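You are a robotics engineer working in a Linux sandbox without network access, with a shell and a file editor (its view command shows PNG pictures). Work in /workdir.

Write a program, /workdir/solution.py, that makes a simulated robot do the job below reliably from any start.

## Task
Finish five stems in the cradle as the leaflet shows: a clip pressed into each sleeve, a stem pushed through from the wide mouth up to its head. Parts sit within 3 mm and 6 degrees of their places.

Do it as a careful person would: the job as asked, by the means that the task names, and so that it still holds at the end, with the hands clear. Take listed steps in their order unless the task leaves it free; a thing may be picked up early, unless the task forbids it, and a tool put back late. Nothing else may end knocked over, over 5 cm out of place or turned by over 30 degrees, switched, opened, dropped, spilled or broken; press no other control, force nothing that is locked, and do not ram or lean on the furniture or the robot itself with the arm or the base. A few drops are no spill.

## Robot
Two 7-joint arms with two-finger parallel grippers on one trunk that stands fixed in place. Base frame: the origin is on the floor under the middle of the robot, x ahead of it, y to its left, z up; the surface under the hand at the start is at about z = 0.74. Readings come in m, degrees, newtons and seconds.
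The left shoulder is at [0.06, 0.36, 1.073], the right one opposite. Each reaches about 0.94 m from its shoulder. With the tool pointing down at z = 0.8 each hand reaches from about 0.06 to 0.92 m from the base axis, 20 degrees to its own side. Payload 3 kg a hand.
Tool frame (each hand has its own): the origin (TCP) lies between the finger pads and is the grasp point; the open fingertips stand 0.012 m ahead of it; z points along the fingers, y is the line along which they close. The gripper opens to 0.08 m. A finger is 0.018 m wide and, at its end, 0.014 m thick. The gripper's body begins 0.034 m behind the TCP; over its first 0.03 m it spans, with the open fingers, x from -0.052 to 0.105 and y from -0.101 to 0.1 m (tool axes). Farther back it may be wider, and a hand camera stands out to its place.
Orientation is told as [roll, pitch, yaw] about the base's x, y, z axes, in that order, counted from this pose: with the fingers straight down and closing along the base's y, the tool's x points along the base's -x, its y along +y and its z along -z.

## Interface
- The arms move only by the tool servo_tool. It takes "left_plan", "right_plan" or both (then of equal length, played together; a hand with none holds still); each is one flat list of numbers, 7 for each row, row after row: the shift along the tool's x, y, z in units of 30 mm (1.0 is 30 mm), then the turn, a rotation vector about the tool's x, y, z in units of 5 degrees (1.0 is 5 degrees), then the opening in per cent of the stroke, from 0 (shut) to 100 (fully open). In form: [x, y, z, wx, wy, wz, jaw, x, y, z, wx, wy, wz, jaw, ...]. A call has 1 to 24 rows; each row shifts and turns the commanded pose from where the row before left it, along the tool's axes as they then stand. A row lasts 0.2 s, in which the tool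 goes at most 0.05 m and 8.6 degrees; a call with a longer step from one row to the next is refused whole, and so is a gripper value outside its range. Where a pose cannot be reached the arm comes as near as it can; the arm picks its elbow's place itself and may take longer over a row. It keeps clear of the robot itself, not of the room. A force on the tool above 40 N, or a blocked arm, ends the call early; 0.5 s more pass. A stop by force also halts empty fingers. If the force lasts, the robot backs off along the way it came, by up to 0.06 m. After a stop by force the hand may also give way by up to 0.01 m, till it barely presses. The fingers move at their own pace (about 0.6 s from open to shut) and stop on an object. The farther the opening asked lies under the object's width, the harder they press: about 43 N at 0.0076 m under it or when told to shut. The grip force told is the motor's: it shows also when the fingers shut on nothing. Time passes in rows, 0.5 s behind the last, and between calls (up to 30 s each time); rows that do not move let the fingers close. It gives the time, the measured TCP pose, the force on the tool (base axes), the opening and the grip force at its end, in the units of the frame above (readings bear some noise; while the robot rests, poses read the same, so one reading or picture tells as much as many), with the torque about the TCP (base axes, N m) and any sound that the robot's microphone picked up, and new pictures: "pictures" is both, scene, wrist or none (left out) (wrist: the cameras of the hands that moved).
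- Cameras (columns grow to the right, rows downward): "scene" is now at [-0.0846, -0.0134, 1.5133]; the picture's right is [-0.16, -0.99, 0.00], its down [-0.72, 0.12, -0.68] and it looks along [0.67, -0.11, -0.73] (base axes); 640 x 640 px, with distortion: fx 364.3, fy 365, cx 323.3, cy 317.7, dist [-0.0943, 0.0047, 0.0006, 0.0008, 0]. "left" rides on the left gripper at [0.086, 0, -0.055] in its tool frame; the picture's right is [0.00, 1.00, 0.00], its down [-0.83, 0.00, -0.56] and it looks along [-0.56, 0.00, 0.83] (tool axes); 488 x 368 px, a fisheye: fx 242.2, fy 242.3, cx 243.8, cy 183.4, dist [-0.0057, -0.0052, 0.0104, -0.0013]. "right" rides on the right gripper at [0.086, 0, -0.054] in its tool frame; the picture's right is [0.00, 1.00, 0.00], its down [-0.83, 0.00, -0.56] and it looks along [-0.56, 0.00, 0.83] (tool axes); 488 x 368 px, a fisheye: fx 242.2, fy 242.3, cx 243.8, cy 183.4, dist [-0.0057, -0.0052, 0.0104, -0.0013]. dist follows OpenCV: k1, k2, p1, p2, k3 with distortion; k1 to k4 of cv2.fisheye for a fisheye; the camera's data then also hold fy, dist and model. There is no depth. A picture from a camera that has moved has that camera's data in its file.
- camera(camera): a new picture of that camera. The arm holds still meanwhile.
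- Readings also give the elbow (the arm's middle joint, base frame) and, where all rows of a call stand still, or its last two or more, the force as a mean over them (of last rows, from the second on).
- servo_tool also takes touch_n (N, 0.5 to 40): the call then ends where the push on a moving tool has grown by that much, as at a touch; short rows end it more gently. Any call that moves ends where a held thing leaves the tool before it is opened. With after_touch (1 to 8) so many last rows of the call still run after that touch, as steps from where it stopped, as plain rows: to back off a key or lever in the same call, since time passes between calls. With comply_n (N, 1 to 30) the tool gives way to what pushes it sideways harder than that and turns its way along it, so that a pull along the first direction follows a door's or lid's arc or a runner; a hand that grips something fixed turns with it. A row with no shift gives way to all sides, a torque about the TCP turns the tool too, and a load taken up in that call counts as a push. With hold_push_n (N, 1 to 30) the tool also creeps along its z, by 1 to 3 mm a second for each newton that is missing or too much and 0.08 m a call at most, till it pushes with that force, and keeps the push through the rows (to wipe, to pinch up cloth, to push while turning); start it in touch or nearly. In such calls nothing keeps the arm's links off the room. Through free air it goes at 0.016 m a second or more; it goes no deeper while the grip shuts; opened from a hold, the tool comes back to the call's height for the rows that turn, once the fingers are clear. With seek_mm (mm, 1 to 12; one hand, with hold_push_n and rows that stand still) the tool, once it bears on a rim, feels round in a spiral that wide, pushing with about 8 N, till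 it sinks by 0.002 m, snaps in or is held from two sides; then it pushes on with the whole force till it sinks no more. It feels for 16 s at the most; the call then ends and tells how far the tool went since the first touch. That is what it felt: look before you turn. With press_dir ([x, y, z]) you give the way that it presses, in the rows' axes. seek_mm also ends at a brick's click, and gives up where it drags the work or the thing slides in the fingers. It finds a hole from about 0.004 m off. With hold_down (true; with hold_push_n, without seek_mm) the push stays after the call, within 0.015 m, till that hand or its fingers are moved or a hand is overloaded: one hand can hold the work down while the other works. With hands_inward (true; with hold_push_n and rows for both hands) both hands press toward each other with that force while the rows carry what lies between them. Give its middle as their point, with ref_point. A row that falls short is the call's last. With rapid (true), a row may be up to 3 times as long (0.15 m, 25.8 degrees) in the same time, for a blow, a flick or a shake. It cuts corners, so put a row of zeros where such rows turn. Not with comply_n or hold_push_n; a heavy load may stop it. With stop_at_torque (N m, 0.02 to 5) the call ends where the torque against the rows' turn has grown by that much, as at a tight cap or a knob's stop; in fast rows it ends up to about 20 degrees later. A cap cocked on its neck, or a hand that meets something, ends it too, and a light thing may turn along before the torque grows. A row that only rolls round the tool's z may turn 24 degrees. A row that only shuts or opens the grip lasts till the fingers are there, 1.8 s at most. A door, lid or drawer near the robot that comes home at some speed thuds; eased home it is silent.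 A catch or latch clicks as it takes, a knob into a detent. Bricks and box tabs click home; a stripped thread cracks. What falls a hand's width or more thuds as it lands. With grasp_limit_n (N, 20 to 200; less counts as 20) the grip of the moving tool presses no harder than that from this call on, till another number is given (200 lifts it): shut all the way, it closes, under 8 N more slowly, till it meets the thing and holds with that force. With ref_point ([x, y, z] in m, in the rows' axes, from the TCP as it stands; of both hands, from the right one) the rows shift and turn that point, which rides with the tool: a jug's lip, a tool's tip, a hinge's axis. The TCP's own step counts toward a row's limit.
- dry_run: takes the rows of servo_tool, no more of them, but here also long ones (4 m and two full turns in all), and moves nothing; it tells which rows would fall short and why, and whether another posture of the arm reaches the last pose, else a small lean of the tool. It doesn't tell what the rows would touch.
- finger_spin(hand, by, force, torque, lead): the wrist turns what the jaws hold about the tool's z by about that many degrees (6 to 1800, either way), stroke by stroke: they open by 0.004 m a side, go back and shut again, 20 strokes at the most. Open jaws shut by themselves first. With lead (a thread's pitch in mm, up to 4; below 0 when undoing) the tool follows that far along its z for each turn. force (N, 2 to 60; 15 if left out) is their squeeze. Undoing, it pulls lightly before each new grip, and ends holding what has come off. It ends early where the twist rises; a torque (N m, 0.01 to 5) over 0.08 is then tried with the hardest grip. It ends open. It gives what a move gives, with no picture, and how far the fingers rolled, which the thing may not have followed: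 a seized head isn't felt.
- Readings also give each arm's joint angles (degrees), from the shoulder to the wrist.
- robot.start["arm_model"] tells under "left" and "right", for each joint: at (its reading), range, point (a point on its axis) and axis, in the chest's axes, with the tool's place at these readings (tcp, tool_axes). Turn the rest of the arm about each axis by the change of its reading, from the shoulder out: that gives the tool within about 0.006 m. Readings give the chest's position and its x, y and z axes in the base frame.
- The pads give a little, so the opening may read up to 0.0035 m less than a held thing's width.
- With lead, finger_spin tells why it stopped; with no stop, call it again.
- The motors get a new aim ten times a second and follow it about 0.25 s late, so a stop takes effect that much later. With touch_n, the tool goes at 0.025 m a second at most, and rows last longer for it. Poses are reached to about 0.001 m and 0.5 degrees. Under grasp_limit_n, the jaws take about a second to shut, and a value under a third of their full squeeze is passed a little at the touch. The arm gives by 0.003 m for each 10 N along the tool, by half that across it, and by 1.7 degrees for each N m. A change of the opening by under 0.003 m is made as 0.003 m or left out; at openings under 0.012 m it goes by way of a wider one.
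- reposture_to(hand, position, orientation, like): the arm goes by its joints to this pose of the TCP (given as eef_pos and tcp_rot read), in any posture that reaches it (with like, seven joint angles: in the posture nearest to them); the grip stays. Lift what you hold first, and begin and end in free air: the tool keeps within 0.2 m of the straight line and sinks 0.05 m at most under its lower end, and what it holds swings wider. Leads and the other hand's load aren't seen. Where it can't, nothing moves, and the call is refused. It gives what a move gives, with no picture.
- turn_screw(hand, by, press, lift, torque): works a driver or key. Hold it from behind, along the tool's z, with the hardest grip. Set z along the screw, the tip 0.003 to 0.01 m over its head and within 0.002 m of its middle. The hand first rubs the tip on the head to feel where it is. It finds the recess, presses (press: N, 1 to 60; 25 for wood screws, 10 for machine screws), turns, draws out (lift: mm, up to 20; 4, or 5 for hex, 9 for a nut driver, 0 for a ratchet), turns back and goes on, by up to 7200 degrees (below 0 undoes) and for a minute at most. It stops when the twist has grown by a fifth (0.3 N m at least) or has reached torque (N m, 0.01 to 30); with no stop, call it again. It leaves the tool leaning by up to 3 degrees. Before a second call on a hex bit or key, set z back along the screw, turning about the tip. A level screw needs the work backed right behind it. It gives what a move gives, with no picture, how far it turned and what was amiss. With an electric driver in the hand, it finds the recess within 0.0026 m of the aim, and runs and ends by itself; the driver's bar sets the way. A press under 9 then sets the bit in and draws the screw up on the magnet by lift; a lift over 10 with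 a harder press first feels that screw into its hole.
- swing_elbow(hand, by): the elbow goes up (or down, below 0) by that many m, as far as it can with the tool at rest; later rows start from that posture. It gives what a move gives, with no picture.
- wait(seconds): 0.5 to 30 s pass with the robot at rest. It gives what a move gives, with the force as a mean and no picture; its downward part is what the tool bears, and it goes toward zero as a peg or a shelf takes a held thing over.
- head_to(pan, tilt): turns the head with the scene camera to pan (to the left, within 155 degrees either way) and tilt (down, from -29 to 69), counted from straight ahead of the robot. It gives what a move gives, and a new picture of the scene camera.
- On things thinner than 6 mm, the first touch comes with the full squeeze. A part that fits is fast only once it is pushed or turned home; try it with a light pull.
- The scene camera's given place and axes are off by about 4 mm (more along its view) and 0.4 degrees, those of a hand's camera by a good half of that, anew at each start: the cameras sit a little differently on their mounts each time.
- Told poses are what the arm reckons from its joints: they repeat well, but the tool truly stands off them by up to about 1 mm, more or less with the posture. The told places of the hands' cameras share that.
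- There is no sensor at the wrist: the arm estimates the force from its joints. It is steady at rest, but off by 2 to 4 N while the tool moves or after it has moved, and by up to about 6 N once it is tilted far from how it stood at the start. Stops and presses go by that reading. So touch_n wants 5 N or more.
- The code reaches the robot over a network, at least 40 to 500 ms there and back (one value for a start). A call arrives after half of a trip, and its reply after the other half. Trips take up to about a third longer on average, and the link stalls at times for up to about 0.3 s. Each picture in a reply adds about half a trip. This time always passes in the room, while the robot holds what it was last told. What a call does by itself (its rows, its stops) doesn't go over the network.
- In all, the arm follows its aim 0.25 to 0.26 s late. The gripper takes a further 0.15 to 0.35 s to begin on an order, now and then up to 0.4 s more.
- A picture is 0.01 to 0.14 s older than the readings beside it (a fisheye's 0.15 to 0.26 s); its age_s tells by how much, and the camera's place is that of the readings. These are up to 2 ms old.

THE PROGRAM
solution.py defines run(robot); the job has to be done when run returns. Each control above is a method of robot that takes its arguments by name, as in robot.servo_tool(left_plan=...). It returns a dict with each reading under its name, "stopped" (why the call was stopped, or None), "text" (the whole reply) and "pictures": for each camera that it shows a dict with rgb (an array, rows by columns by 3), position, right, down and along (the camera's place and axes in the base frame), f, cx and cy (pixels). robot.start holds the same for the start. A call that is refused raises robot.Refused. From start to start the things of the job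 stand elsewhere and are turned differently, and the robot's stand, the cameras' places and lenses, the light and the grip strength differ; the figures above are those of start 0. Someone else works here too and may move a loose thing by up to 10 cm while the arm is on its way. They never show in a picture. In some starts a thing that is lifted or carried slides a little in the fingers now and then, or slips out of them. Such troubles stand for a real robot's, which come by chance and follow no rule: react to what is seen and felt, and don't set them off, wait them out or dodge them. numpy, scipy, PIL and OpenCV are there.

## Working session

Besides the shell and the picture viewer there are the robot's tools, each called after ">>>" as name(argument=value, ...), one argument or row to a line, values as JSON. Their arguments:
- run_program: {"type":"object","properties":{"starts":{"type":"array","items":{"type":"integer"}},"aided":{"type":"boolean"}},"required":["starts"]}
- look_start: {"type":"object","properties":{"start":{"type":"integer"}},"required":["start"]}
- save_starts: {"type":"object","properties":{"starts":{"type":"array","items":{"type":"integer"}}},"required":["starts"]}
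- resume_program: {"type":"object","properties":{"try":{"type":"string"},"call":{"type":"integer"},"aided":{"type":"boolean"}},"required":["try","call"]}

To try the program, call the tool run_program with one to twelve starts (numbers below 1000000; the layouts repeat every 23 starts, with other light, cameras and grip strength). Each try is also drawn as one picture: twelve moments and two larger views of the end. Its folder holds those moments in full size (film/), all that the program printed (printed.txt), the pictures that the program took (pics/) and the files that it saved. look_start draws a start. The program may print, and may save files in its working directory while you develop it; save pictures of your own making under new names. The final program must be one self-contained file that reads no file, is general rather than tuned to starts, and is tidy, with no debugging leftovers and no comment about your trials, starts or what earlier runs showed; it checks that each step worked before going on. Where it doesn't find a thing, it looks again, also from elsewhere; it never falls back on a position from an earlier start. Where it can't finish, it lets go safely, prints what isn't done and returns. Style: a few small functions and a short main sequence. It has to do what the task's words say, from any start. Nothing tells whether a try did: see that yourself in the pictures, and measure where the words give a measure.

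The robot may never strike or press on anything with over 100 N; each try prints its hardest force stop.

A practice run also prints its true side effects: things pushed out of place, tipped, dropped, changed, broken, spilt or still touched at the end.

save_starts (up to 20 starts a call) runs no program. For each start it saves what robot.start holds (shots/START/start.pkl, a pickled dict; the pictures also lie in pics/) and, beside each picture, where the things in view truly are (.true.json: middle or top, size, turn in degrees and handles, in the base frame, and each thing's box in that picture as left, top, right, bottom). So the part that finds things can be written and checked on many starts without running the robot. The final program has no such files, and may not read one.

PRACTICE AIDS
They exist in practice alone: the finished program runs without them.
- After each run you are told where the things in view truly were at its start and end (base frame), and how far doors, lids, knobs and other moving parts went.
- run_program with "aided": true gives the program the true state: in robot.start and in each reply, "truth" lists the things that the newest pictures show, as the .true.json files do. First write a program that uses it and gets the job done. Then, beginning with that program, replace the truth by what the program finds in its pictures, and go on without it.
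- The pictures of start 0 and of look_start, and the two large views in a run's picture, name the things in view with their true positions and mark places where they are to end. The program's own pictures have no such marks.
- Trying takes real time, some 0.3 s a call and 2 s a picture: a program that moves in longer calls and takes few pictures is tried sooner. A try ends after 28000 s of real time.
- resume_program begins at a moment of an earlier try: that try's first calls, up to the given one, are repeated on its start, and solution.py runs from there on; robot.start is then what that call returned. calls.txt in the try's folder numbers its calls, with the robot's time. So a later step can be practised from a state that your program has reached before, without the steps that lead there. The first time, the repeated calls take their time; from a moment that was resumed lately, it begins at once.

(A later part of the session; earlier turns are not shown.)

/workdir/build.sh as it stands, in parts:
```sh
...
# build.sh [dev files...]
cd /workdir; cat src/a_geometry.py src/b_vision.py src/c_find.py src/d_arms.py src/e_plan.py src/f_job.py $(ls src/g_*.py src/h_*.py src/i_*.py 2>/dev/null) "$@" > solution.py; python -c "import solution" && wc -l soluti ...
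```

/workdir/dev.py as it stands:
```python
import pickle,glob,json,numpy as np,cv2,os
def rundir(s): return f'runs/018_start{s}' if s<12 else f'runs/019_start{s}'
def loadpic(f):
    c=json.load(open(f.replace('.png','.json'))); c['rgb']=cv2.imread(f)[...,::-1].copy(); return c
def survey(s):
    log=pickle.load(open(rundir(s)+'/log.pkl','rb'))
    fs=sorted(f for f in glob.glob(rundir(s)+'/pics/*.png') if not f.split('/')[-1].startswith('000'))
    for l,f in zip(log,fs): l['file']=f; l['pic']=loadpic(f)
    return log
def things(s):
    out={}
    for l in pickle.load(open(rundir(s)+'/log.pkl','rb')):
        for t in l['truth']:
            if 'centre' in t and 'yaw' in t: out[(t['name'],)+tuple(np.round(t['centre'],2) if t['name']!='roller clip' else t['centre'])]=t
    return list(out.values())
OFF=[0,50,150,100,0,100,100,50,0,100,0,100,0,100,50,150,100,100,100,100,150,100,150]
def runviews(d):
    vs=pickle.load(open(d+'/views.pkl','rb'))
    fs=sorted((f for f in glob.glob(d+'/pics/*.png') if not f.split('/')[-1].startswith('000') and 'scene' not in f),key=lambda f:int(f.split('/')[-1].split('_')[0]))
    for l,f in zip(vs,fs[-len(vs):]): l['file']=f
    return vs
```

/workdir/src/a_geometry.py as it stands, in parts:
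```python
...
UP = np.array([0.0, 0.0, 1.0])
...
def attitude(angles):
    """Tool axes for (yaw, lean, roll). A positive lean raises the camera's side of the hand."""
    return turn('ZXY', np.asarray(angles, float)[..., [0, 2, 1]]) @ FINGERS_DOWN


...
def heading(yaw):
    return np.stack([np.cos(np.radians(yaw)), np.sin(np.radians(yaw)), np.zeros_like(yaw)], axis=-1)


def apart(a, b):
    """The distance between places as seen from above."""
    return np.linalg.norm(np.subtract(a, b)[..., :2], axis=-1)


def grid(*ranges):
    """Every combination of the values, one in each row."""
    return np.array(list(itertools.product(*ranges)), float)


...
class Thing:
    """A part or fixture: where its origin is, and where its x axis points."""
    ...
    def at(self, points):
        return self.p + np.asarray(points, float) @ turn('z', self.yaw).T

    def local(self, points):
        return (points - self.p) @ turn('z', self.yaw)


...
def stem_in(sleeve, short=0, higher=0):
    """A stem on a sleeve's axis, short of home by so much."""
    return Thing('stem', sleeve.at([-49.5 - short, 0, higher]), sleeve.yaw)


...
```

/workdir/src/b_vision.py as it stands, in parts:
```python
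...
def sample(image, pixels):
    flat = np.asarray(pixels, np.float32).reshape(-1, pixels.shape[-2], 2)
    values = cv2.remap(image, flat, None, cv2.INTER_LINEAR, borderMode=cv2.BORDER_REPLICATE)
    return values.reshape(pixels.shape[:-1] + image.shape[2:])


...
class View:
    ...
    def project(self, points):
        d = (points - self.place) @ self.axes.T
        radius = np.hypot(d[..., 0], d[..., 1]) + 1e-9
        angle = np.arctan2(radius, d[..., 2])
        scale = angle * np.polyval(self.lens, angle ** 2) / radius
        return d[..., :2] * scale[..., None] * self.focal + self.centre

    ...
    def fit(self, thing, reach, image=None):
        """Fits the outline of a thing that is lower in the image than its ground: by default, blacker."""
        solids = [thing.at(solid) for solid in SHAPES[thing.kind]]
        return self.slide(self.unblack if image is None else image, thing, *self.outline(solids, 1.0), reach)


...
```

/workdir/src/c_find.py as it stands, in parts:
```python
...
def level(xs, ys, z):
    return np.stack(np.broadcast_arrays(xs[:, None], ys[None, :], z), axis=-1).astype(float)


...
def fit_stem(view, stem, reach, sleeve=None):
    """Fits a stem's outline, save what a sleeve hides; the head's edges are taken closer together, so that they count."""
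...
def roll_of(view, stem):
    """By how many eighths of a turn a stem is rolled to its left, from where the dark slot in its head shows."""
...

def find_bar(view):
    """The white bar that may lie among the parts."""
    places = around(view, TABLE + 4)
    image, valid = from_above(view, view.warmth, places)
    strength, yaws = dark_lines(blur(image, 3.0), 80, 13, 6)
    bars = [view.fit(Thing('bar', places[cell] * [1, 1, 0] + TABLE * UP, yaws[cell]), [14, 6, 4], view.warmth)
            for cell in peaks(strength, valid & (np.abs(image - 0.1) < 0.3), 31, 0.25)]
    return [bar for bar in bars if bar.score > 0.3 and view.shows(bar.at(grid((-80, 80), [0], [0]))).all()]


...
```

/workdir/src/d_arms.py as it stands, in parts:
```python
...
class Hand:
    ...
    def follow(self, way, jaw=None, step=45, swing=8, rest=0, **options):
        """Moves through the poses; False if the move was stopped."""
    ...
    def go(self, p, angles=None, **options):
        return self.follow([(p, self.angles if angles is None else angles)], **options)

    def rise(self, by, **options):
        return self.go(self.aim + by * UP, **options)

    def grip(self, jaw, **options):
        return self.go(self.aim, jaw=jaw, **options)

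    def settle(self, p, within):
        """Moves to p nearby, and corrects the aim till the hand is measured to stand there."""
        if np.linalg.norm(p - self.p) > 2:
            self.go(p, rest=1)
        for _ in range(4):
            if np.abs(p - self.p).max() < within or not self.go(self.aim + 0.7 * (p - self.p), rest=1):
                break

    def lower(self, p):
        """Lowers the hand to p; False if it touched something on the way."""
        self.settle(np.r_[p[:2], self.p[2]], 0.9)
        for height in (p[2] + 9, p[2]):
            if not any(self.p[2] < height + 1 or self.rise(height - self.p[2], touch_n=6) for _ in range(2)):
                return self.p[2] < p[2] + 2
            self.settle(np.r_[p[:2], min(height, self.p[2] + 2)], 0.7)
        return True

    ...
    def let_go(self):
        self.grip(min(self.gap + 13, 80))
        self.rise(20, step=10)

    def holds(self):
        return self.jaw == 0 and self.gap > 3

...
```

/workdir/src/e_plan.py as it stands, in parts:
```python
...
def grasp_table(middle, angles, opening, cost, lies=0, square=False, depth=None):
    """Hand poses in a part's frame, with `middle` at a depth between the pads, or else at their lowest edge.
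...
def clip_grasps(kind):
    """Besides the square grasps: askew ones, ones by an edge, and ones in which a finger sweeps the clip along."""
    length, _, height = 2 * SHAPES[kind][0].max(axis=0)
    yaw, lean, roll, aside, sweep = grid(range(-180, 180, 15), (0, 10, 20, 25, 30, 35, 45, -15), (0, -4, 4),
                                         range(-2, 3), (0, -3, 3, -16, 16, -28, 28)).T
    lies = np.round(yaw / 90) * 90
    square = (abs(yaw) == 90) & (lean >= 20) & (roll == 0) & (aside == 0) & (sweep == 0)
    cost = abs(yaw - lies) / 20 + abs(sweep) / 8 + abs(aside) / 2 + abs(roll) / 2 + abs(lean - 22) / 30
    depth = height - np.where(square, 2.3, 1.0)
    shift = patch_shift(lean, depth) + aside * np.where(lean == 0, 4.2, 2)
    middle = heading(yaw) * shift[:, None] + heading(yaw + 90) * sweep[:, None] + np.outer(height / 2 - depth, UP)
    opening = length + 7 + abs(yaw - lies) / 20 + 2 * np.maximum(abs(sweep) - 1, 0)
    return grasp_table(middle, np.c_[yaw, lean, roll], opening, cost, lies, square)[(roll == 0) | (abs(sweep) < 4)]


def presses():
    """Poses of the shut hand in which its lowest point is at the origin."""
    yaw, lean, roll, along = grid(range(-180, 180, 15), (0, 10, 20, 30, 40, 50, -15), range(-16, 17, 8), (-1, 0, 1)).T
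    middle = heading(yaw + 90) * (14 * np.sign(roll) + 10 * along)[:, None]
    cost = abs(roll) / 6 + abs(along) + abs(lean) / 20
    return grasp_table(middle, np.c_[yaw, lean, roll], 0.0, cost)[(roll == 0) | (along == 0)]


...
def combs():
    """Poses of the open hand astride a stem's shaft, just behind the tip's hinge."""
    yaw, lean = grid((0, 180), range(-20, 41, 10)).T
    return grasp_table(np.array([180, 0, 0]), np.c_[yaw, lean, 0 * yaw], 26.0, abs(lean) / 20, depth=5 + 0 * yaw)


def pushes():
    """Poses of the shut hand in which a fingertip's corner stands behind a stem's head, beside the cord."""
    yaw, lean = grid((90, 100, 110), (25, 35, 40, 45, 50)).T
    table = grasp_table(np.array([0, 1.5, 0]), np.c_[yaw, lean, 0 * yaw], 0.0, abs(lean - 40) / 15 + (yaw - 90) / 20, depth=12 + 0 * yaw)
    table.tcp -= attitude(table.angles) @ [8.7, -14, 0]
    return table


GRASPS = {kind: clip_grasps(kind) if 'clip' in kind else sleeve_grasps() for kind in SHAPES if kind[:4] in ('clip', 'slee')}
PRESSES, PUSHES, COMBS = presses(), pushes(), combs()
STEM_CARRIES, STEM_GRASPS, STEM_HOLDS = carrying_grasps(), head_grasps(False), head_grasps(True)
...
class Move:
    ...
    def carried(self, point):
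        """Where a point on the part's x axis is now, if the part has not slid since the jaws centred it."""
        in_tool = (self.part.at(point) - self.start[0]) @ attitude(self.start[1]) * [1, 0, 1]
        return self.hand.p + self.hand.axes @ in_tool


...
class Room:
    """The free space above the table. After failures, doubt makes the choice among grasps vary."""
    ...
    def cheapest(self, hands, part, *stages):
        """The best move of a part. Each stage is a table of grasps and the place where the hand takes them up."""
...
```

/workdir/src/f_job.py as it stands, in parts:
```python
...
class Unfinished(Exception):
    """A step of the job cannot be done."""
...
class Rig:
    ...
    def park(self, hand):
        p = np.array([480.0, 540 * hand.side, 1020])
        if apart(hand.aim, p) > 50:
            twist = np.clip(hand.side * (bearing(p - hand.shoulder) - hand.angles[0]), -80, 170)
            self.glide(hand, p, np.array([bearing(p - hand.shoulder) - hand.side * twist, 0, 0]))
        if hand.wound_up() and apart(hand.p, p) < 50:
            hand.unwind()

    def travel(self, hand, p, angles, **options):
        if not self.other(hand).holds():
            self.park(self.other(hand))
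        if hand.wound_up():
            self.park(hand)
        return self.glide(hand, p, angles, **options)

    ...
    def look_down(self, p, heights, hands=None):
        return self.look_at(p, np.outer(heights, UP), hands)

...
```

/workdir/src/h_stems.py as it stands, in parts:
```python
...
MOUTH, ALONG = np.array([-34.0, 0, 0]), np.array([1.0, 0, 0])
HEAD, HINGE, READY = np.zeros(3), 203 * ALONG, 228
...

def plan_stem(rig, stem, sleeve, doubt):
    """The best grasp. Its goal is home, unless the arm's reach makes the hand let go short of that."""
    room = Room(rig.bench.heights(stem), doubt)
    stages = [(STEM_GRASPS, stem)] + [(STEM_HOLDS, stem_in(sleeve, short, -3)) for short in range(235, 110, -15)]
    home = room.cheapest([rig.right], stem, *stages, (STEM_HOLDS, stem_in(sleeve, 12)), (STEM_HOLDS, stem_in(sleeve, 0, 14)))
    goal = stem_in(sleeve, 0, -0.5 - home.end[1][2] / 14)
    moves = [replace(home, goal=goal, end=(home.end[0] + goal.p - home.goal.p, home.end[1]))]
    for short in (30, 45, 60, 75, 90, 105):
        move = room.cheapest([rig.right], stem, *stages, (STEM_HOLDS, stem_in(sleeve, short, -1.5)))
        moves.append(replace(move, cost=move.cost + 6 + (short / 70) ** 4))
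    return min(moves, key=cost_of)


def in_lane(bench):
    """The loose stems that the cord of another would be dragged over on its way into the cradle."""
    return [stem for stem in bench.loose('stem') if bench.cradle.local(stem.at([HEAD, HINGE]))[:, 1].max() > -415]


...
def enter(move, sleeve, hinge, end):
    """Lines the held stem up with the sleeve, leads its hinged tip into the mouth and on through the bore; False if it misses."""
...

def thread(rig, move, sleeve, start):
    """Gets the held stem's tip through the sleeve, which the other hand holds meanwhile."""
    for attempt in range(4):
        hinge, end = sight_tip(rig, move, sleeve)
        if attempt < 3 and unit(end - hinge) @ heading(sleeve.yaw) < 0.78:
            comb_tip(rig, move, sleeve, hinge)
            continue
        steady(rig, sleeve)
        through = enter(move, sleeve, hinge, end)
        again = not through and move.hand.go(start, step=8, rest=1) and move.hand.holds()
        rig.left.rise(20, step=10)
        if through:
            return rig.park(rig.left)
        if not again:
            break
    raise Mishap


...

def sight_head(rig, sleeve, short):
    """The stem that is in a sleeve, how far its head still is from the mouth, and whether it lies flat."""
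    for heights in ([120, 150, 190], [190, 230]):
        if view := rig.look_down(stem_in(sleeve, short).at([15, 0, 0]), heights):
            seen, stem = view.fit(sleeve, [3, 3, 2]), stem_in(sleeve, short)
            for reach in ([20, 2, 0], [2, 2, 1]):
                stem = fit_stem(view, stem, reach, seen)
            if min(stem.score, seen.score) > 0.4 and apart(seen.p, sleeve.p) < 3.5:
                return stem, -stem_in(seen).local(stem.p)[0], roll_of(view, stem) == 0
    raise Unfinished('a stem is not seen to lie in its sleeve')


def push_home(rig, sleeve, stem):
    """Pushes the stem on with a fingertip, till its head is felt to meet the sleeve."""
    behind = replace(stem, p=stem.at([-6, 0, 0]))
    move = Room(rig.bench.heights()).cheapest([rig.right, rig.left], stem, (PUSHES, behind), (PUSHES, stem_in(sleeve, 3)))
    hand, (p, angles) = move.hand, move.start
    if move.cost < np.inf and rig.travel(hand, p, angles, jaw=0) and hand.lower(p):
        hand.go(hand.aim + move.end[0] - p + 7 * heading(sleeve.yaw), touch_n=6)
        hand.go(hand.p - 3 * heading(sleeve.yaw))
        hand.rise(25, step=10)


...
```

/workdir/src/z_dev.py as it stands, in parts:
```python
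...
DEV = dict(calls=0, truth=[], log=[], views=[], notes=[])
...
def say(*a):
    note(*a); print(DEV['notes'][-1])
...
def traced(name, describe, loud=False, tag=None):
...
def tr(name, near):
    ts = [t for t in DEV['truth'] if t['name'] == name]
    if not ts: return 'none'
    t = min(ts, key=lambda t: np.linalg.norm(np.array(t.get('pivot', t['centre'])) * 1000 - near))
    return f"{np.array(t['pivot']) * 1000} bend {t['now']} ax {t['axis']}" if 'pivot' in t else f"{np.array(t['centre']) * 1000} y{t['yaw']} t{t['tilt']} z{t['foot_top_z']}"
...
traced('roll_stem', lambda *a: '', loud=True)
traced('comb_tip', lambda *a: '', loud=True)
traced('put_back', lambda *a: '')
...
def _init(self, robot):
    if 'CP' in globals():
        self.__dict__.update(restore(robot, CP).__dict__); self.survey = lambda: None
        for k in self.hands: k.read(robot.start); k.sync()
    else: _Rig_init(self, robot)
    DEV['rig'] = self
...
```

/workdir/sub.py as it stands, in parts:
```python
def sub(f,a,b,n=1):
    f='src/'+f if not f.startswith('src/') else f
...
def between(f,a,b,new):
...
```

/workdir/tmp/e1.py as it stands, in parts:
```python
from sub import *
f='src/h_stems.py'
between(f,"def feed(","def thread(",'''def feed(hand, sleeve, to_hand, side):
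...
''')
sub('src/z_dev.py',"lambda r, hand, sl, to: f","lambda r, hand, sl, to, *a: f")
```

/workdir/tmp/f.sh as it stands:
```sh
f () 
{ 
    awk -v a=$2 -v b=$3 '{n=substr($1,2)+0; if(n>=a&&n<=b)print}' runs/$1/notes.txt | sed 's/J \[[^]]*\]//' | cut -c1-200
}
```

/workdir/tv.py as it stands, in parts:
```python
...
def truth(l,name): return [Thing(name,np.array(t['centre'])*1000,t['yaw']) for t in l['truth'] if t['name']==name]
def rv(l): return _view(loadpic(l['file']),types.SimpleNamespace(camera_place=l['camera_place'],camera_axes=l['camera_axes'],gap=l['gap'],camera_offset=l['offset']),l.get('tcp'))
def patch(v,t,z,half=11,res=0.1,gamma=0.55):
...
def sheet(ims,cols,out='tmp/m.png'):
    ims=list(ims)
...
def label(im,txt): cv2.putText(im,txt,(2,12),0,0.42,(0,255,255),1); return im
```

```bash
cd /workdir && cat > t42.py <<'E'
from tv import *
import sys
L=runviews('042_start2') 
ims=[]
for l in L:
    if l['call'] in (787,800,868,871,920,931,977,1027,1030):
        v=rv(l)
        x={787:860,800:860,868:815,871:815,920:770,931:770,977:725,1027:680,1030:815}[l['call']]
        t=Thing('sleeve',np.array([x,84.,775.5]),0)
        ims.append(label(patch(v,t,780,half=45,res=0.25,gamma=0.45),str(l['call'])+' '+str((v.place-t.p).round())))
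        s=v.fit(Thing('sleeve',t.p,90),[3,3,2]); print(l['call'],s.p,s.score)
sheet(ims,4)
E
grep -n "def runviews" -A8 dev.py; python t42.py
```

```text
17:def runviews(d):
18-    vs=pickle.load(open(d+'/views.pkl','rb'))
19-    fs=sorted((f for f in glob.glob(d+'/pics/*.png') if not f.split('/')[-1].startswith('000') and 'scene' not in f),key=lambda f:int(f.split('/')[-1].split('_')[0]))
20-    for l,f in zip(vs,fs[-len(vs):]): l['file']=f
21-    return vsTraceback (most recent call last):
  File "/workdir/t42.py", line 3, in <module>
    L=runviews('042_start2')
  File "/workdir/dev.py", line 18, in runviews
    vs=pickle.load(open(d+'/views.pkl','rb'))
                   ~~~~^^^^^^^^^^^^^^^^^^^^^
FileNotFoundError: [Errno 2] No such file or directory: '042_start2/views.pkl'
```

```bash
cd /workdir && sed -i "s#runviews('042_start2')#runviews('runs/042_start2')#" t42.py && python t42.py
```

```text
787 [860.6  84.6 775.5] 0.6054698
800 [860.7  84.6 775.5] 0.58280283
868 [814.6  84.2 775.5] 0.36891285
871 [813.8  84.7 775.5] 0.4995978
920 [770.8  84.6 775.5] 0.55449605
931 [770.3  84.9 775.5] 0.5660027
977 [725.6  84.2 775.5] 0.5385317
1027 [680.6  84.1 775.5] 0.5342039
```

View /workdir/tmp/m.png

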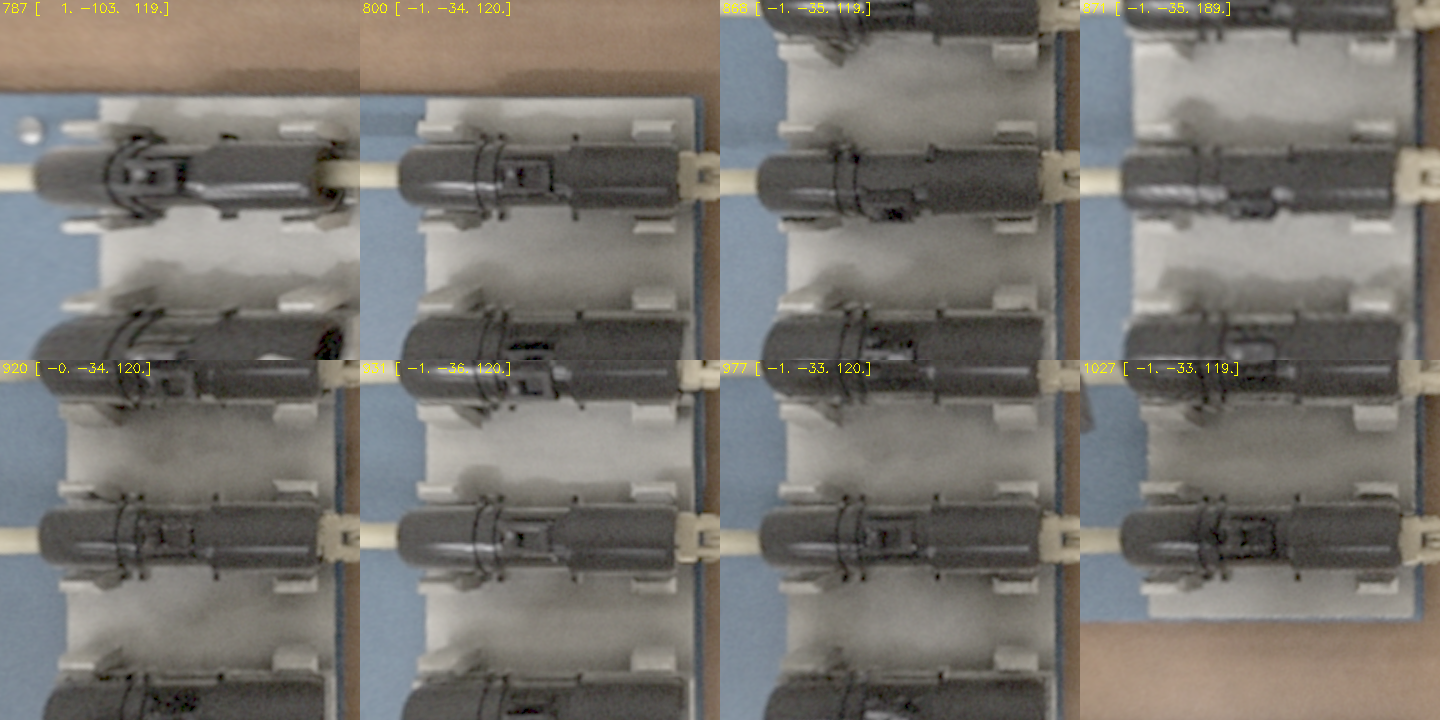

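```bash
cd /workdir && cat > t43.py <<'E'
from tv import *
import sys
for run in ('042_start2','042_start10','039_start14'):
  for l in runviews('runs/'+run):
    if l['tag']=='head':
        v=rv(l)
        t=min(truth(l,'bare sleeve'),key=lambda t:abs(t.p[0]-v.place[0]))
        s=v.fit(Thing('sleeve',np.r_[t.p[:2],775.5],90),[3,3,2])
        fl=sample(v.unblack, v.project(s.at(level(np.arange(-1,6.),np.array([-12,-10,-9,-8,0,8,9,10,12.]),5)))).mean(axis=0)
        print(run,l['call'],round(s.score,2),np.round(fl*10).astype(int))
E
python t43.py
```

```text
042_start2 787 0.6 [42 36 35 40 31 41 42 44 48]
042_start2 800 0.58 [43 41 40 41 31 44 44 44 44]
042_start2 868 0.37 [42 41 40 40 34 27 28 35 41]
042_start2 871 0.5 [42 41 41 40 35 36 43 47 47]
042_start2 920 0.55 [41 39 38 39 30 43 43 43 43]
042_start2 931 0.57 [42 40 38 39 32 42 42 42 42]
042_start2 977 0.54 [41 39 38 39 30 41 40 40 41]
042_start2 1027 0.53 [41 38 37 38 29 43 43 43 44]
042_start10 619 0.63 [43 41 40 41 32 46 47 47 47]
042_start10 683 0.59 [41 39 38 39 31 43 43 43 44]
042_start10 695 0.59 [42 40 39 40 33 45 45 46 46]
042_start10 749 0.61 [41 39 39 39 29 46 46 46 46]
042_start10 801 0.63 [41 38 36 38 29 47 47 47 47]
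042_start10 848 0.59 [42 38 37 39 29 46 47 47 48]
039_start14 589 0.62 [46 44 42 42 32 44 44 45 46]
039_start14 642 0.6 [43 41 41 41 33 47 48 48 48]
039_start14 730 0.57 [43 41 40 40 31 43 43 43 43]
039_start14 818 0.61 [43 41 40 40 30 44 43 43 44]
039_start14 887 0.61 [42 41 40 40 30 47 47 48 48]
```

```bash
cd /workdir && cp -r src tmp/src_042 && cat > tmp/e3.py <<'E'
from sub import *
sub('src/e_plan.py',"depth = height - np.where(square, 2.3, 1.0)","depth = height - np.where(square, 2.7, 1.0)")
sub('src/d_arms.py',"if np.abs(p - self.p).max() < within or","if (np.abs(p - self.p) < within).all() or")
sub('src/d_arms.py',"for height in (p[2] + 9, p[2]):","for height, within in ((p[2] + 9, 1.5), (p[2], 0.4)):")
sub('src/d_arms.py',"min(height, self.p[2] + 2)], 0.7)","min(height, self.p[2] + 2)], [0.7, 0.7, within])")
sub('src/e_plan.py','''GRASPS = {kind:''','''def pocket_grasps():
    """Grasps across a sleeve's pocket, with only the pads' corners down between its fins."""
    yaw, lean, roll = grid((0, 180), (25, 35), range(-20, 21, 5)).T
    table = grasp_table([1.5, 0, 5] + 3 * heading(yaw), np.c_[yaw, lean, roll], 30.0, abs(roll) / 5, depth=12 + 0 * yaw)
    table.tcp += attitude(table.angles) @ [8.7, 0, 0]
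    return table


GRASPS = {kind:''')
sub('src/e_plan.py',"PRESSES, PUSHES, COMBS = presses(), pushes(), combs()","PRESSES, PUSHES, COMBS, POCKET_GRASPS = presses(), pushes(), combs(), pocket_grasps()")
sub('src/c_find.py','''def find_bar(view):''','''def rolled_over(view, sleeve):
    """Whether a picture from above shows a sleeve's pocket sticking out beside its barrel."""
    light = sample(view.unblack, view.project(sleeve.at(level(np.arange(-1, 6), np.array([-12, -8.3, 0, 8.3, 12]), 5)))).mean(axis=0)
    return (light[[1, 3]] - light[2] < 0.35 * (light[[0, 4]] - light[2])).any()


def find_bar(view):''')
between('src/h_stems.py','def plan_stem','def in_lane','''def plan_stem(rig, stem, sleeve, doubt):
    """The best grasp. Its goal is home, unless the hand would have to roll to reach that: then it lets go short."""
    room, moves = Room(rig.bench.heights(stem), doubt), []
    stages = [(STEM_GRASPS, stem)] + [(STEM_HOLDS, stem_in(sleeve, short, -3)) for short in range(235, 110, -15)]
    for short in (30, 45, 60, 75, 90, 105):
        move = room.cheapest([rig.right], stem, *stages, (STEM_HOLDS, stem_in(sleeve, short, -1.5)))
        moves.append(replace(move, cost=move.cost + 2 + (short / 70) ** 4))
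    home = room.cheapest([rig.right], stem, *stages, (STEM_HOLDS, stem_in(sleeve, 12)), (STEM_HOLDS, stem_in(sleeve, 0, 14)))
    if home.end[1][2] > -7:
        moves.append(replace(home, goal=stem_in(sleeve, 0, -0.5), end=(home.end[0] - 14.5 * UP, home.end[1])))
    return min(moves, key=cost_of)


''')
sub('src/h_stems.py','''def thread(rig''','''def level_out(move, sleeve):
    """Brings a threaded stem's head onto the sleeve's axis, from above, so that the stem bears down on the sleeve."""
    hand = move.hand
    on_axis = hand.aim + sleeve.at(sleeve.local(move.carried(HEAD)) * ALONG) - move.carried(HEAD)
    hand.follow([(on_axis + higher * UP, hand.angles) for higher in (1.5, -0.5)], step=2, rest=1)


def thread(rig''')
sub('src/h_stems.py','''        through = enter(move, sleeve, hinge, end)
        again = not through and move.hand.go(start, step=8, rest=1) and move.hand.holds()
        rig.left.rise(20, step=10)
        if through:
            return rig.park(rig.left)
        if not again:
            break
''','''        if enter(move, sleeve, hinge, end):
            level_out(move, sleeve)
            rig.left.rise(20, step=10)
            return rig.park(rig.left)
        drawn_back = move.hand.go(start, step=8, rest=1) and move.hand.holds()
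        rig.left.rise(20, step=10)
        if not drawn_back:
            break
''')
between('src/h_stems.py','def sight_head','def push_home','''def set_upright(rig, sleeve):
    """Turns a sleeve that has rolled over in its seat upright again, by closing the jaws on its pocket."""
    move = Room(np.maximum(rig.bench.fixed, rig.bench.leaflet)).cheapest(rig.hands, sleeve, (POCKET_GRASPS, sleeve))
    if move.cost < np.inf and rig.travel(move.hand, *move.start, jaw=30) and move.hand.lower(move.start[0]):
        move.hand.grip(12)
        move.hand.let_go()


def sight_head(rig, sleeve, short):
    """The stem that is in an upright sleeve, how far its head still is from the mouth, and whether it lies flat."""
    for heights in ([120, 150, 190], [140, 170], [190, 230], [120, 150]):
        if view := rig.look_down(stem_in(sleeve, short).at([15, 0, 0]), heights):
            seen, stem = view.fit(sleeve, [3, 3, 2]), stem_in(sleeve, short)
            for reach in ([20, 2, 0], [2, 2, 1]):
                stem = fit_stem(view, stem, reach, seen)
            if rolled_over(view, seen):
                set_upright(rig, sleeve)
            elif min(stem.score, seen.score) > 0.4 and apart(seen.p, sleeve.p) < 3.5:
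                return stem, -stem_in(seen).local(stem.p)[0], roll_of(view, stem) == 0
    raise Unfinished('a stem is not seen to lie in its sleeve')


''')
sub('src/z_dev.py',"traced('comb_tip'","traced('set_upright', lambda *a: '', loud=True)\ntraced('comb_tip'")
sub('src/z_dev.py',"if 'CP' in globals():","if 'CP' in globals() and robot.start['t'] > 1:")
E
PYTHONPATH=. python tmp/e3.py && cat > tmp/cp.py <<E
CP = '$(cat runs/042_start2/cp_871.txt)'
_assemble = assemble
def assemble(rig):
    if DEV['calls'] != 871: return _assemble(rig)
    st = rig.bench.stations[1]; st.stem = False
    sight_head(rig, st.sleeve, 0)
    st.stem = True
    view = rig.look_down(st.sleeve.p, [150]); say('## after', tr('bare sleeve', st.sleeve.p), tr('bare stem', st.sleeve.p + [0, 50, 0]))
E
./build.sh src/z_dev.py tmp/cp.py && python t30.py | tail -20 | cut -c1-170
```

```text
1712 solution.py
0 860 [(np.float64(3.5), array([ 90., -20.,  -8.]), 30), (np.float64(4.7), array([ 90.,  -7., -10.]), 30)]
0 815 [(np.float64(0.3), array([ 90., -20.,   0.]), 0), (np.float64(1.3), array([90., -7.,  0.]), 0)]
0 770 [(np.float64(0.3), array([ 90., -20.,   0.]), 0), (np.float64(1.3), array([90., -7.,  0.]), 0)]
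0 725 [(np.float64(0.3), array([ 90., -20.,   0.]), 0), (np.float64(1.3), array([90., -7.,  0.]), 0)]
0 680 [(np.float64(0.3), array([ 90., -20.,   0.]), 0), (np.float64(1.3), array([90., -7.,  0.]), 0)]
50 860 [(np.float64(4.0), array([ 90., -20., -12.]), 45), (np.float64(5.3), array([ 90.,  -7., -14.]), 45)]
50 815 [(np.float64(0.3), array([ 90., -20.,   0.]), 0), (np.float64(1.8), array([90., -7., -4.]), 0)]
50 770 [(np.float64(0.3), array([ 90., -20.,   0.]), 0), (np.float64(1.3), array([90., -7.,  0.]), 0)]
50 725 [(np.float64(0.3), array([ 90., -20.,   0.]), 0), (np.float64(1.3), array([90., -7.,  0.]), 0)]
50 680 [(np.float64(0.3), array([ 90., -20.,   0.]), 0), (np.float64(1.3), array([90., -7.,  0.]), 0)]
100 860 [(np.float64(4.7), array([ 90., -20., -18.]), 45), (np.float64(6.1), array([ 90.,  -7., -18.]), 60)]
100 815 [(np.float64(1.1), array([ 90., -20.,  -6.]), 0), (np.float64(4.1), array([90., -7., -4.]), 45)]
100 770 [(np.float64(0.3), array([ 90., -20.,   0.]), 0), (np.float64(1.3), array([90., -7.,  0.]), 0)]
100 725 [(np.float64(0.3), array([ 90., -20.,   0.]), 0), (np.float64(1.3), array([90., -7.,  0.]), 0)]
100 680 [(np.float64(0.3), array([ 90., -20.,   0.]), 0), (np.float64(1.3), array([90., -7.,  0.]), 0)]
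150 860 [(np.float64(6.5), array([ 90., -26., -18.]), 75), (np.float64(9.5), array([ 90.,  -7., -18.]), 90)]
150 815 [(np.float64(3.4), array([ 90., -20.,  -6.]), 45), (np.float64(5.0), array([ 90.,  -7., -12.]), 45)]
150 770 [(np.float64(0.3), array([ 90., -20.,   0.]), 0), (np.float64(1.8), array([90., -7., -4.]), 0)]
150 725 [(np.float64(0.3), array([ 90., -20.,   0.]), 0), (np.float64(1.3), array([90., -7.,  0.]), 0)]
150 680 [(np.float64(0.3), array([ 90., -20.,   0.]), 0), (np.float64(1.3), array([90., -7.,  0.]), 0)]
```

>>> resume_program(
  try="042_start2",
  call=871,
  aided=true,
)

```text
start 2: the program ran to its end; ended at 1486 s after 49 calls; force stops 0; side effects: none; picture: runs/043_start2/film.png
truly, at the start (base frame, m): bare sleeve middle [0.585, 0.289, 0.748], turned -20.0 degrees; bare stem middle [0.701, -0.081, 0.755], turned 19.0 degrees; bare sleeve middle [0.913, 0.423, 0.748], turned 54.0 degrees; bare stem middle [0.711, -0.115, 0.755], turned 17.0 degrees; bare sleeve middle [0.636, 0.45, 0.748], turned -141.0 degrees; bare stem middle [0.721, -0.149, 0.755], turned 16.0 degrees; bare sleeve middle [0.716, 0.28, 0.748], turned 165.0 degrees; bare stem middle [0.731, -0.184, 0.755], turned 15.0 degrees; bare sleeve middle [0.683, 0.376, 0.748], turned -169.0 degrees; bare stem middle [0.741, -0.218, 0.755], turned 13.0 degrees; roller clip middle [0.566, -0.016, 0.742], turned -7.0 degrees; roller clip middle [0.577, 0.017, 0.742], turned 49.0 degrees; tied white cord middle [0.557, -0.172, 0.744]; tied white cord middle [0.565, -0.206, 0.745]; tied white cord middle [0.549, -0.141, 0.744]; tied white cord middle [0.574, -0.24, 0.744]
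truly, at the end (base frame, m): bare sleeve middle [0.86, 0.084, 0.776], turned 90.0 degrees; bare stem middle [0.861, 0.135, 0.774], turned 90.0 degrees; bare sleeve middle [0.68, 0.083, 0.776], turned 90.0 degrees; bare stem middle [0.763, -0.351, 0.744], turned 0.0 degrees; bare sleeve middle [0.724, 0.083, 0.776], turned 90.0 degrees; bare stem middle [0.815, 0.134, 0.775], turned 90.0 degrees; bare sleeve middle [0.815, 0.084, 0.777], turned 91.0 degrees; bare stem middle [0.757, -0.423, 0.744], turned 0.0 degrees; bare sleeve middle [0.77, 0.083, 0.776], turned 90.0 degrees; bare stem middle [0.761, -0.456, 0.744], turned 0.0 degrees; roller clip middle [0.809, 0.085, 0.783], turned 90.0 degrees; roller clip middle [0.86, 0.086, 0.784], turned 90.0 degrees; roller clip middle [0.725, 0.085, 0.784], turned 91.0 degrees; roller clip middle [0.77, 0.085, 0.784], turned 91.0 degrees; roller clip middle [0.68, 0.085, 0.784], turned 88.0 degrees; tied white cord middle [0.589, -0.465, 0.742]
truly, parts that move: flat brown box right lid wing turns from 90 (shut) to 0 (open) degrees: 0 at the start, 0 to 0 on the way, 0 at the end; flat brown box lid flap turns from 90 (shut) to 0 (open) degrees: 0 at the start, 0 to 0 on the way, 0 at the end; flat brown box right back ear turns from 90 (shut) to 0 (open) degrees: 0 at the start, 0 to 0 on the way, 0 at the end; flat brown box lid turns from 90 (shut) to 0 (open) degrees: 0 at the start, 0 to 0 on the way, 0 at the end; flat brown box left lid wing turns from 90 (shut) to 0 (open) degrees: 0 at the start, 0 to 0 on the way, 0 at the end
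[885] ## set_upright  17s
[894] ## set_upright  8s
[905] ## set_upright  10s
[915] ## set_upright  8s
Not finished: a stem is not seen to lie in its sleeve. Not in place: 4 stem(s).
[920] ## real 73
```

>>> run_program(
  starts=[7,4,15],
  aided=true,
)

```text
start 7: the program ran to its end; ended at 1375 s after 767 calls; force stops 0; side effects: none; picture: runs/044_start7/film.png
truly, at the start (base frame, m): bare sleeve middle [0.587, 0.194, 0.748], turned -115.0 degrees; bare stem middle [0.745, -0.116, 0.755], turned -5.0 degrees; bare sleeve middle [0.69, 0.248, 0.748], turned -95.0 degrees; bare stem middle [0.74, -0.151, 0.755], turned -7.0 degrees; bare sleeve middle [0.811, 0.246, 0.748], turned 70.0 degrees; bare stem middle [0.735, -0.187, 0.755], turned -8.0 degrees; bare sleeve middle [0.667, 0.361, 0.748], turned -167.0 degrees; bare stem middle [0.729, -0.222, 0.755], turned -9.0 degrees; bare sleeve middle [0.757, 0.347, 0.748], turned -43.0 degrees; bare stem middle [0.724, -0.257, 0.755], turned -11.0 degrees; roller clip middle [0.675, 0.186, 0.742], turned -69.0 degrees; roller clip middle [0.764, 0.234, 0.742], turned -169.0 degrees; roller clip middle [0.555, 0.07, 0.742], turned 71.0 degrees; roller clip middle [0.646, 0.04, 0.742], turned -132.0 degrees; tied white cord middle [0.563, -0.208, 0.744]; tied white cord middle [0.558, -0.24, 0.744]
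truly, at the end (base frame, m): bare sleeve middle [0.86, -0.016, 0.776], turned 90.0 degrees; bare stem middle [0.859, 0.035, 0.774], turned 90.0 degrees; bare sleeve middle [0.68, -0.016, 0.776], turned 90.0 degrees; bare stem middle [0.815, 0.035, 0.774], turned 90.0 degrees; bare sleeve middle [0.77, -0.016, 0.776], turned 90.0 degrees; bare stem middle [0.77, 0.034, 0.774], turned 90.0 degrees; bare sleeve middle [0.725, -0.016, 0.776], turned 91.0 degrees; bare stem middle [0.725, 0.035, 0.774], turned 90.0 degrees; bare sleeve middle [0.815, -0.016, 0.776], turned 90.0 degrees; bare stem middle [0.679, 0.035, 0.774], turned 90.0 degrees; roller clip middle [0.68, -0.014, 0.784], turned 91.0 degrees; roller clip middle [0.77, -0.014, 0.784], turned 91.0 degrees; roller clip middle [0.815, -0.014, 0.784], turned 90.0 degrees; roller clip middle [0.86, -0.014, 0.784], turned 92.0 degrees; roller clip middle [0.725, -0.014, 0.784], turned 91.0 degrees; flat brown box right lid wing middle [0.615, 0.55, 0.741], turned to 0.0 degrees (shut 90.0, open 0.0)
truly, parts that move: white tip turns from 0 (shut) to 90 (open) degrees: -5 at the start, -26.7 to 7.9 on the way, 3.6 at the end; white tip turns from 0 (shut) to 90 (open) degrees: -5 at the start, -5 to -5 on the way, -5 at the end; white tip turns from 0 (shut) to 90 (open) degrees: 8 at the start, 8 to 8 on the way, 8 at the end; white tip turns from 0 (shut) to 90 (open) degrees: 3 at the start, 3 to 3 on the way, 3 at the end; white tip turns from 0 (shut) to 90 (open) degrees: -7 at the start, -7 to -7 on the way, -7 at the end; white tip turns from 0 (shut) to 90 (open) degrees: 4 at the start, 4 to 4 on the way, 4 at the end; flat brown box right lid wing turns from 90 (shut) to 0 (open) degrees: 0 at the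 start, 0 to 0 on the way, 0 at the end; flat brown box lid flap turns from 90 (shut) to 0 (open) degrees: 0 at the start, 0 to 0 on the way, 0 at the end
[767] ## real 1470

start 4: the program ran to its end; ended at 1586 s after 959 calls; force stops 0; side effects: none; picture: runs/044_start4/film.png
truly, at the start (base frame, m): bare sleeve middle [0.612, 0.29, 0.748], turned 143.0 degrees; bare stem middle [0.794, -0.162, 0.755], turned -6.0 degrees; bare sleeve middle [0.549, -0.072, 0.748], turned 87.0 degrees; bare stem middle [0.788, -0.197, 0.755], turned -8.0 degrees; bare sleeve middle [0.617, 0.191, 0.748], turned -8.0 degrees; bare stem middle [0.783, -0.233, 0.755], turned -9.0 degrees; bare sleeve middle [0.858, 0.134, 0.748], turned 154.0 degrees; bare stem middle [0.777, -0.268, 0.755], turned -10.0 degrees; bare sleeve middle [0.845, 0.253, 0.748], turned -103.0 degrees; bare stem middle [0.772, -0.304, 0.755], turned -12.0 degrees; roller clip middle [0.592, 0.115, 0.742], turned -10.0 degrees; roller clip middle [0.662, -0.006, 0.75], turned -22.0 degrees; roller clip middle [0.644, -0.145, 0.744], turned 70.0 degrees; tied white cord middle [0.618, -0.219, 0.745]; tied white cord middle [0.624, -0.185, 0.745]; tied white cord middle [0.611, -0.254, 0.744]
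truly, at the end (base frame, m): bare sleeve middle [0.86, -0.067, 0.776], turned 90.0 degrees; bare stem middle [0.86, -0.017, 0.774], turned 91.0 degrees; bare sleeve middle [0.68, -0.066, 0.776], turned 90.0 degrees; bare stem middle [0.77, -0.015, 0.774], turned 91.0 degrees; bare sleeve middle [0.816, -0.066, 0.776], turned 90.0 degrees; bare stem middle [0.725, -0.015, 0.774], turned 91.0 degrees; bare sleeve middle [0.725, -0.066, 0.776], turned 91.0 degrees; bare stem middle [0.816, -0.015, 0.774], turned 90.0 degrees; bare sleeve middle [0.77, -0.066, 0.776], turned 91.0 degrees; bare stem middle [0.68, -0.015, 0.774], turned 91.0 degrees; roller clip middle [0.86, -0.065, 0.784], turned 90.0 degrees; roller clip middle [0.725, -0.064, 0.784], turned 90.0 degrees; roller clip middle [0.816, -0.064, 0.784], turned 90.0 degrees; roller clip middle [0.68, -0.064, 0.784], turned 92.0 degrees; roller clip middle [0.77, -0.064, 0.784], turned 92.0 degrees; flat brown box right back ear middle [0.604, 0.6, 0.741], turned to 0.0 degrees (shut 90.0, open 0.0)
truly, parts that move: flat brown box right back ear turns from 90 (shut) to 0 (open) degrees: 0 at the start, 0 to 0 on the way, 0 at the end; flat brown box right lid wing turns from 90 (shut) to 0 (open) degrees: 0 at the start, 0 to 0 on the way, 0 at the end; white tip turns from 0 (shut) to 90 (open) degrees: -5 at the start, -29.9 to 17.2 on the way, 0.1 at the end; white tip turns from 0 (shut) to 90 (open) degrees: -5 at the start, -5 to -5 on the way, -5 at the end; white tip turns from 0 (shut) to 90 (open) degrees: 8 at the start, 8 to 8 on the way, 8 at the end; white tip turns from 0 (shut) to 90 (open) degrees: 3 at the start, 3 to 3 on the way, 3 at the end; white tip turns from 0 (shut) to 90 (open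) degrees: 4 at the start, 4 to 4 on the way, 4 at the end; white tip turns from 0 (shut) to 90 (open) degrees: -7 at the start, -7 to -7 on the way, -7 at the end
[314] ## MISHAP in press_clip
[959] ## real 1762

start 15: the program ran to its end; ended at 891 s after 538 calls; force stops 0; side effects: none; picture: runs/044_start15/film.png
truly, at the start (base frame, m): bare sleeve middle [0.592, 0.403, 0.748], turned -137.0 degrees; bare stem middle [0.844, -0.102, 0.755], turned 4.0 degrees; bare sleeve middle [0.851, 0.349, 0.748], turned 78.0 degrees; bare stem middle [0.844, -0.138, 0.755], turned 2.0 degrees; bare sleeve middle [0.583, 0.29, 0.748], turned 33.0 degrees; bare stem middle [0.845, -0.174, 0.755], turned 1.0 degrees; bare sleeve middle [0.699, 0.315, 0.748], turned -174.0 degrees; bare stem middle [0.845, -0.21, 0.755], turned 0.0 degrees; bare sleeve middle [0.724, 0.43, 0.748], turned 88.0 degrees; bare stem middle [0.845, -0.246, 0.755], turned -2.0 degrees; tied white cord middle [0.68, -0.152, 0.745]; tied white cord middle [0.681, -0.12, 0.745]; tied white cord middle [0.679, -0.187, 0.745]; tied white cord middle [0.679, -0.222, 0.744]; tied white cord middle [0.679, -0.255, 0.744]; clip bar middle [0.597, 0.133, 0.746], turned -90.0 degrees
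truly, at the end (base frame, m): bare sleeve middle [0.815, 0.083, 0.776], turned 90.0 degrees; bare stem middle [0.844, -0.102, 0.755], turned 4.0 degrees; bare sleeve middle [0.725, 0.083, 0.776], turned 90.0 degrees; bare stem middle [0.844, -0.138, 0.755], turned 2.0 degrees; bare sleeve middle [0.68, 0.083, 0.776], turned 90.0 degrees; bare stem middle [0.845, -0.174, 0.755], turned 1.0 degrees; bare sleeve middle [0.86, 0.083, 0.776], turned 90.0 degrees; bare stem middle [0.845, -0.21, 0.755], turned 0.0 degrees; bare sleeve middle [0.77, 0.083, 0.776], turned 90.0 degrees; bare stem middle [0.845, -0.246, 0.755], turned -2.0 degrees; roller clip middle [0.77, 0.085, 0.784], turned 89.0 degrees; roller clip middle [0.815, 0.085, 0.784], turned 90.0 degrees; roller clip middle [0.572, 0.344, 0.746], turned -156.0 degrees; roller clip middle [0.86, 0.085, 0.784], turned 91.0 degrees; roller clip middle [0.895, 0.157, 0.742], turned 170.0 degrees; flat brown box right lid wing middle [0.615, 0.65, 0.741], turned to 0.0 degrees (shut 90.0, open 0.0)
truly, parts that move: flat brown box right lid wing turns from 90 (shut) to 0 (open) degrees: 0 at the start, 0 to 0 on the way, 0 at the end; white tip turns from 0 (shut) to 90 (open) degrees: -5 at the start, -5 to 4 on the way, 4 at the end; flat brown box lid flap turns from 90 (shut) to 0 (open) degrees: 0 at the start, 0 to 0 on the way, 0 at the end; flat brown box left lid wing turns from 90 (shut) to 0 (open) degrees: 0 at the start, 0 to 0 on the way, 0 at the end; flat brown box right back ear turns from 90 (shut) to 0 (open) degrees: 0 at the start, 0 to 0 on the way, 0 at the end; flat brown box lid turns from 90 (shut) to 0 (open) degrees: 0 at the start, 0 to 0 on the way, 0 at the end
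[312] ## MISHAP in press_clip
[365] ## MISHAP in press_clip
Not finished: no clip could be taken. Not in place: 2 clip(s), 5 stem(s).
[538] ## real 803
```

```bash
cd /workdir && . tmp/f.sh; f 043_start2 872 896 | cut -c1-150; grep "## END" runs/043_start2/notes.txt
```

```text
[872] r 5 [757.4  61.1 816.6] [  0.1  20.  164.8] F [0.8 1.8 0.8] gap 79.7    
[873] r 1 [757.4  61.  816.8] [  0.1  20.  164.8] F [0.8 1.7 1.1] gap 79.7  {'touch_n': 8}  
[874] r 2 [757.4  61.  816.7] [  0.1  20.  164.8] F [0.6 1.7 1. ] gap 79.7    
[876] r 22 [ 480.5 -540.4 1019.4] [ -0.2   0.  146.8] F [ 1.   0.9 -0.3] gap 79.7    
[877] r 0 [ 480.1 -540.7 1019.1] [ -0.4   0.  146.8] F [-0.5  1.4 -0.7] gap 79.7  {'hand': 'right', 'position': [np.float64(0.4805), np.float64(-0.540
[878] l 19 [812.3  85.7 821.2] [ 16.7  23.9 -82.4] F [-1.7 -0.3 -1.4] gap 30.1    
[879] l 2 [812.   84.7 821.5] [ 16.7  23.9 -82.4] F [-1.  -0.1 -0.8] gap 30.1    
[880] l 2 [810.9  84.4 821.4] [ 16.7  23.9 -82.4] F [-1.3  0.4 -1.1] gap 30.1    
[881] l 1 [810.6  84.6 803.7] [ 16.7  23.9 -82.4] F [0.4 0.7 0.3] gap 30.1  {'touch_n': 6}  
[882] l 1 [810.6  84.6 794.7] [ 16.6  23.9 -82.5] F [-0.5  0.5 -0.1] gap 30.1  {'touch_n': 6}  
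[883] l 1 [810.7  84.7 794.9] [ 16.7  23.9 -82.4] F [-0.4  0.6  0.1] gap 16.1    
[884] l 1 [810.7  84.7 794.9] [ 16.7  23.9 -82.4] F [-0.4  0.7  0. ] gap 29.1    
[885] l 2 [811.3  85.1 814.1] [ 16.7  23.9 -82.4] F [-1.7  1.2 -0.2] gap 29.1    
[885] ## set_upright  17s
[886] l 10 [770.9   3.8 834.3] [  -0.3   20.1 -135.4] F [-0.5 -0.4 -1. ] gap 79.7    
[887] l 2 [770.9   3.8 834.2] [  -0.3   20.1 -135.3] F [-0.5 -0.5 -1.1] gap 79.7    
[889] l 10 [810.1  83.8 830.4] [ 16.4  24.1 -82.8] F [-2.2  0.2  0.1] gap 29.8    
[890] l 1 [810.6  84.4 803.1] [ 16.4  24.1 -82.9] F [-0.7  0.6 -0.1] gap 29.8  {'touch_n': 6}  
[891] l 1 [811.   84.8 794.8] [ 16.4  24.1 -82.8] F [-0.7  0.4  0.3] gap 29.8  {'touch_n': 6}  
[892] l 1 [810.8  84.7 794.7] [ 16.4  24.1 -82.9] F [-0.8  0.4  0.3] gap 16.1    
[893] l 1 [810.8  84.7 794.6] [ 16.4  24.1 -82.9] F [-0.9  0.4  0.4] gap 29.1    
[894] l 2 [810.6  84.4 815. ] [ 16.4  24.1 -82.9] F [-2.   0.7  0.1] gap 29.1    
[894] ## set_upright  8s
[895] l 10 [771.    3.7 884.7] [  -0.2   20.1 -134.9] F [-2.4  0.7 -1.7] gap 80.0    
[896] l 2 [771.    3.8 884.5] [  -0.2   20.1 -134.8] F [-2.3  0.7 -1.7] gap 80.0    
[920] ## END bare sleeve [860  84 776] y90 t0 | [815  84 777] y91 t42 | [770  83 776] y90 t0 | [724  83 776] y90 t1 | [680  83 776] y90 t0
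[920] ## END roller clip [860  86 784] y90 t0 | [809  85 783] y90 t42 | [770  85 784] y91 t0 | [725  85 784] y91 t1 | [680  85 784] y88 t0
[920] ## END bare stem [861 135 774] y90 t0 | [815 134 775] y90 t3 | [ 763 -351  744] y0 t0 | [ 761 -456  744] y0 t0 | [ 757 -423  744] y0 t0
```

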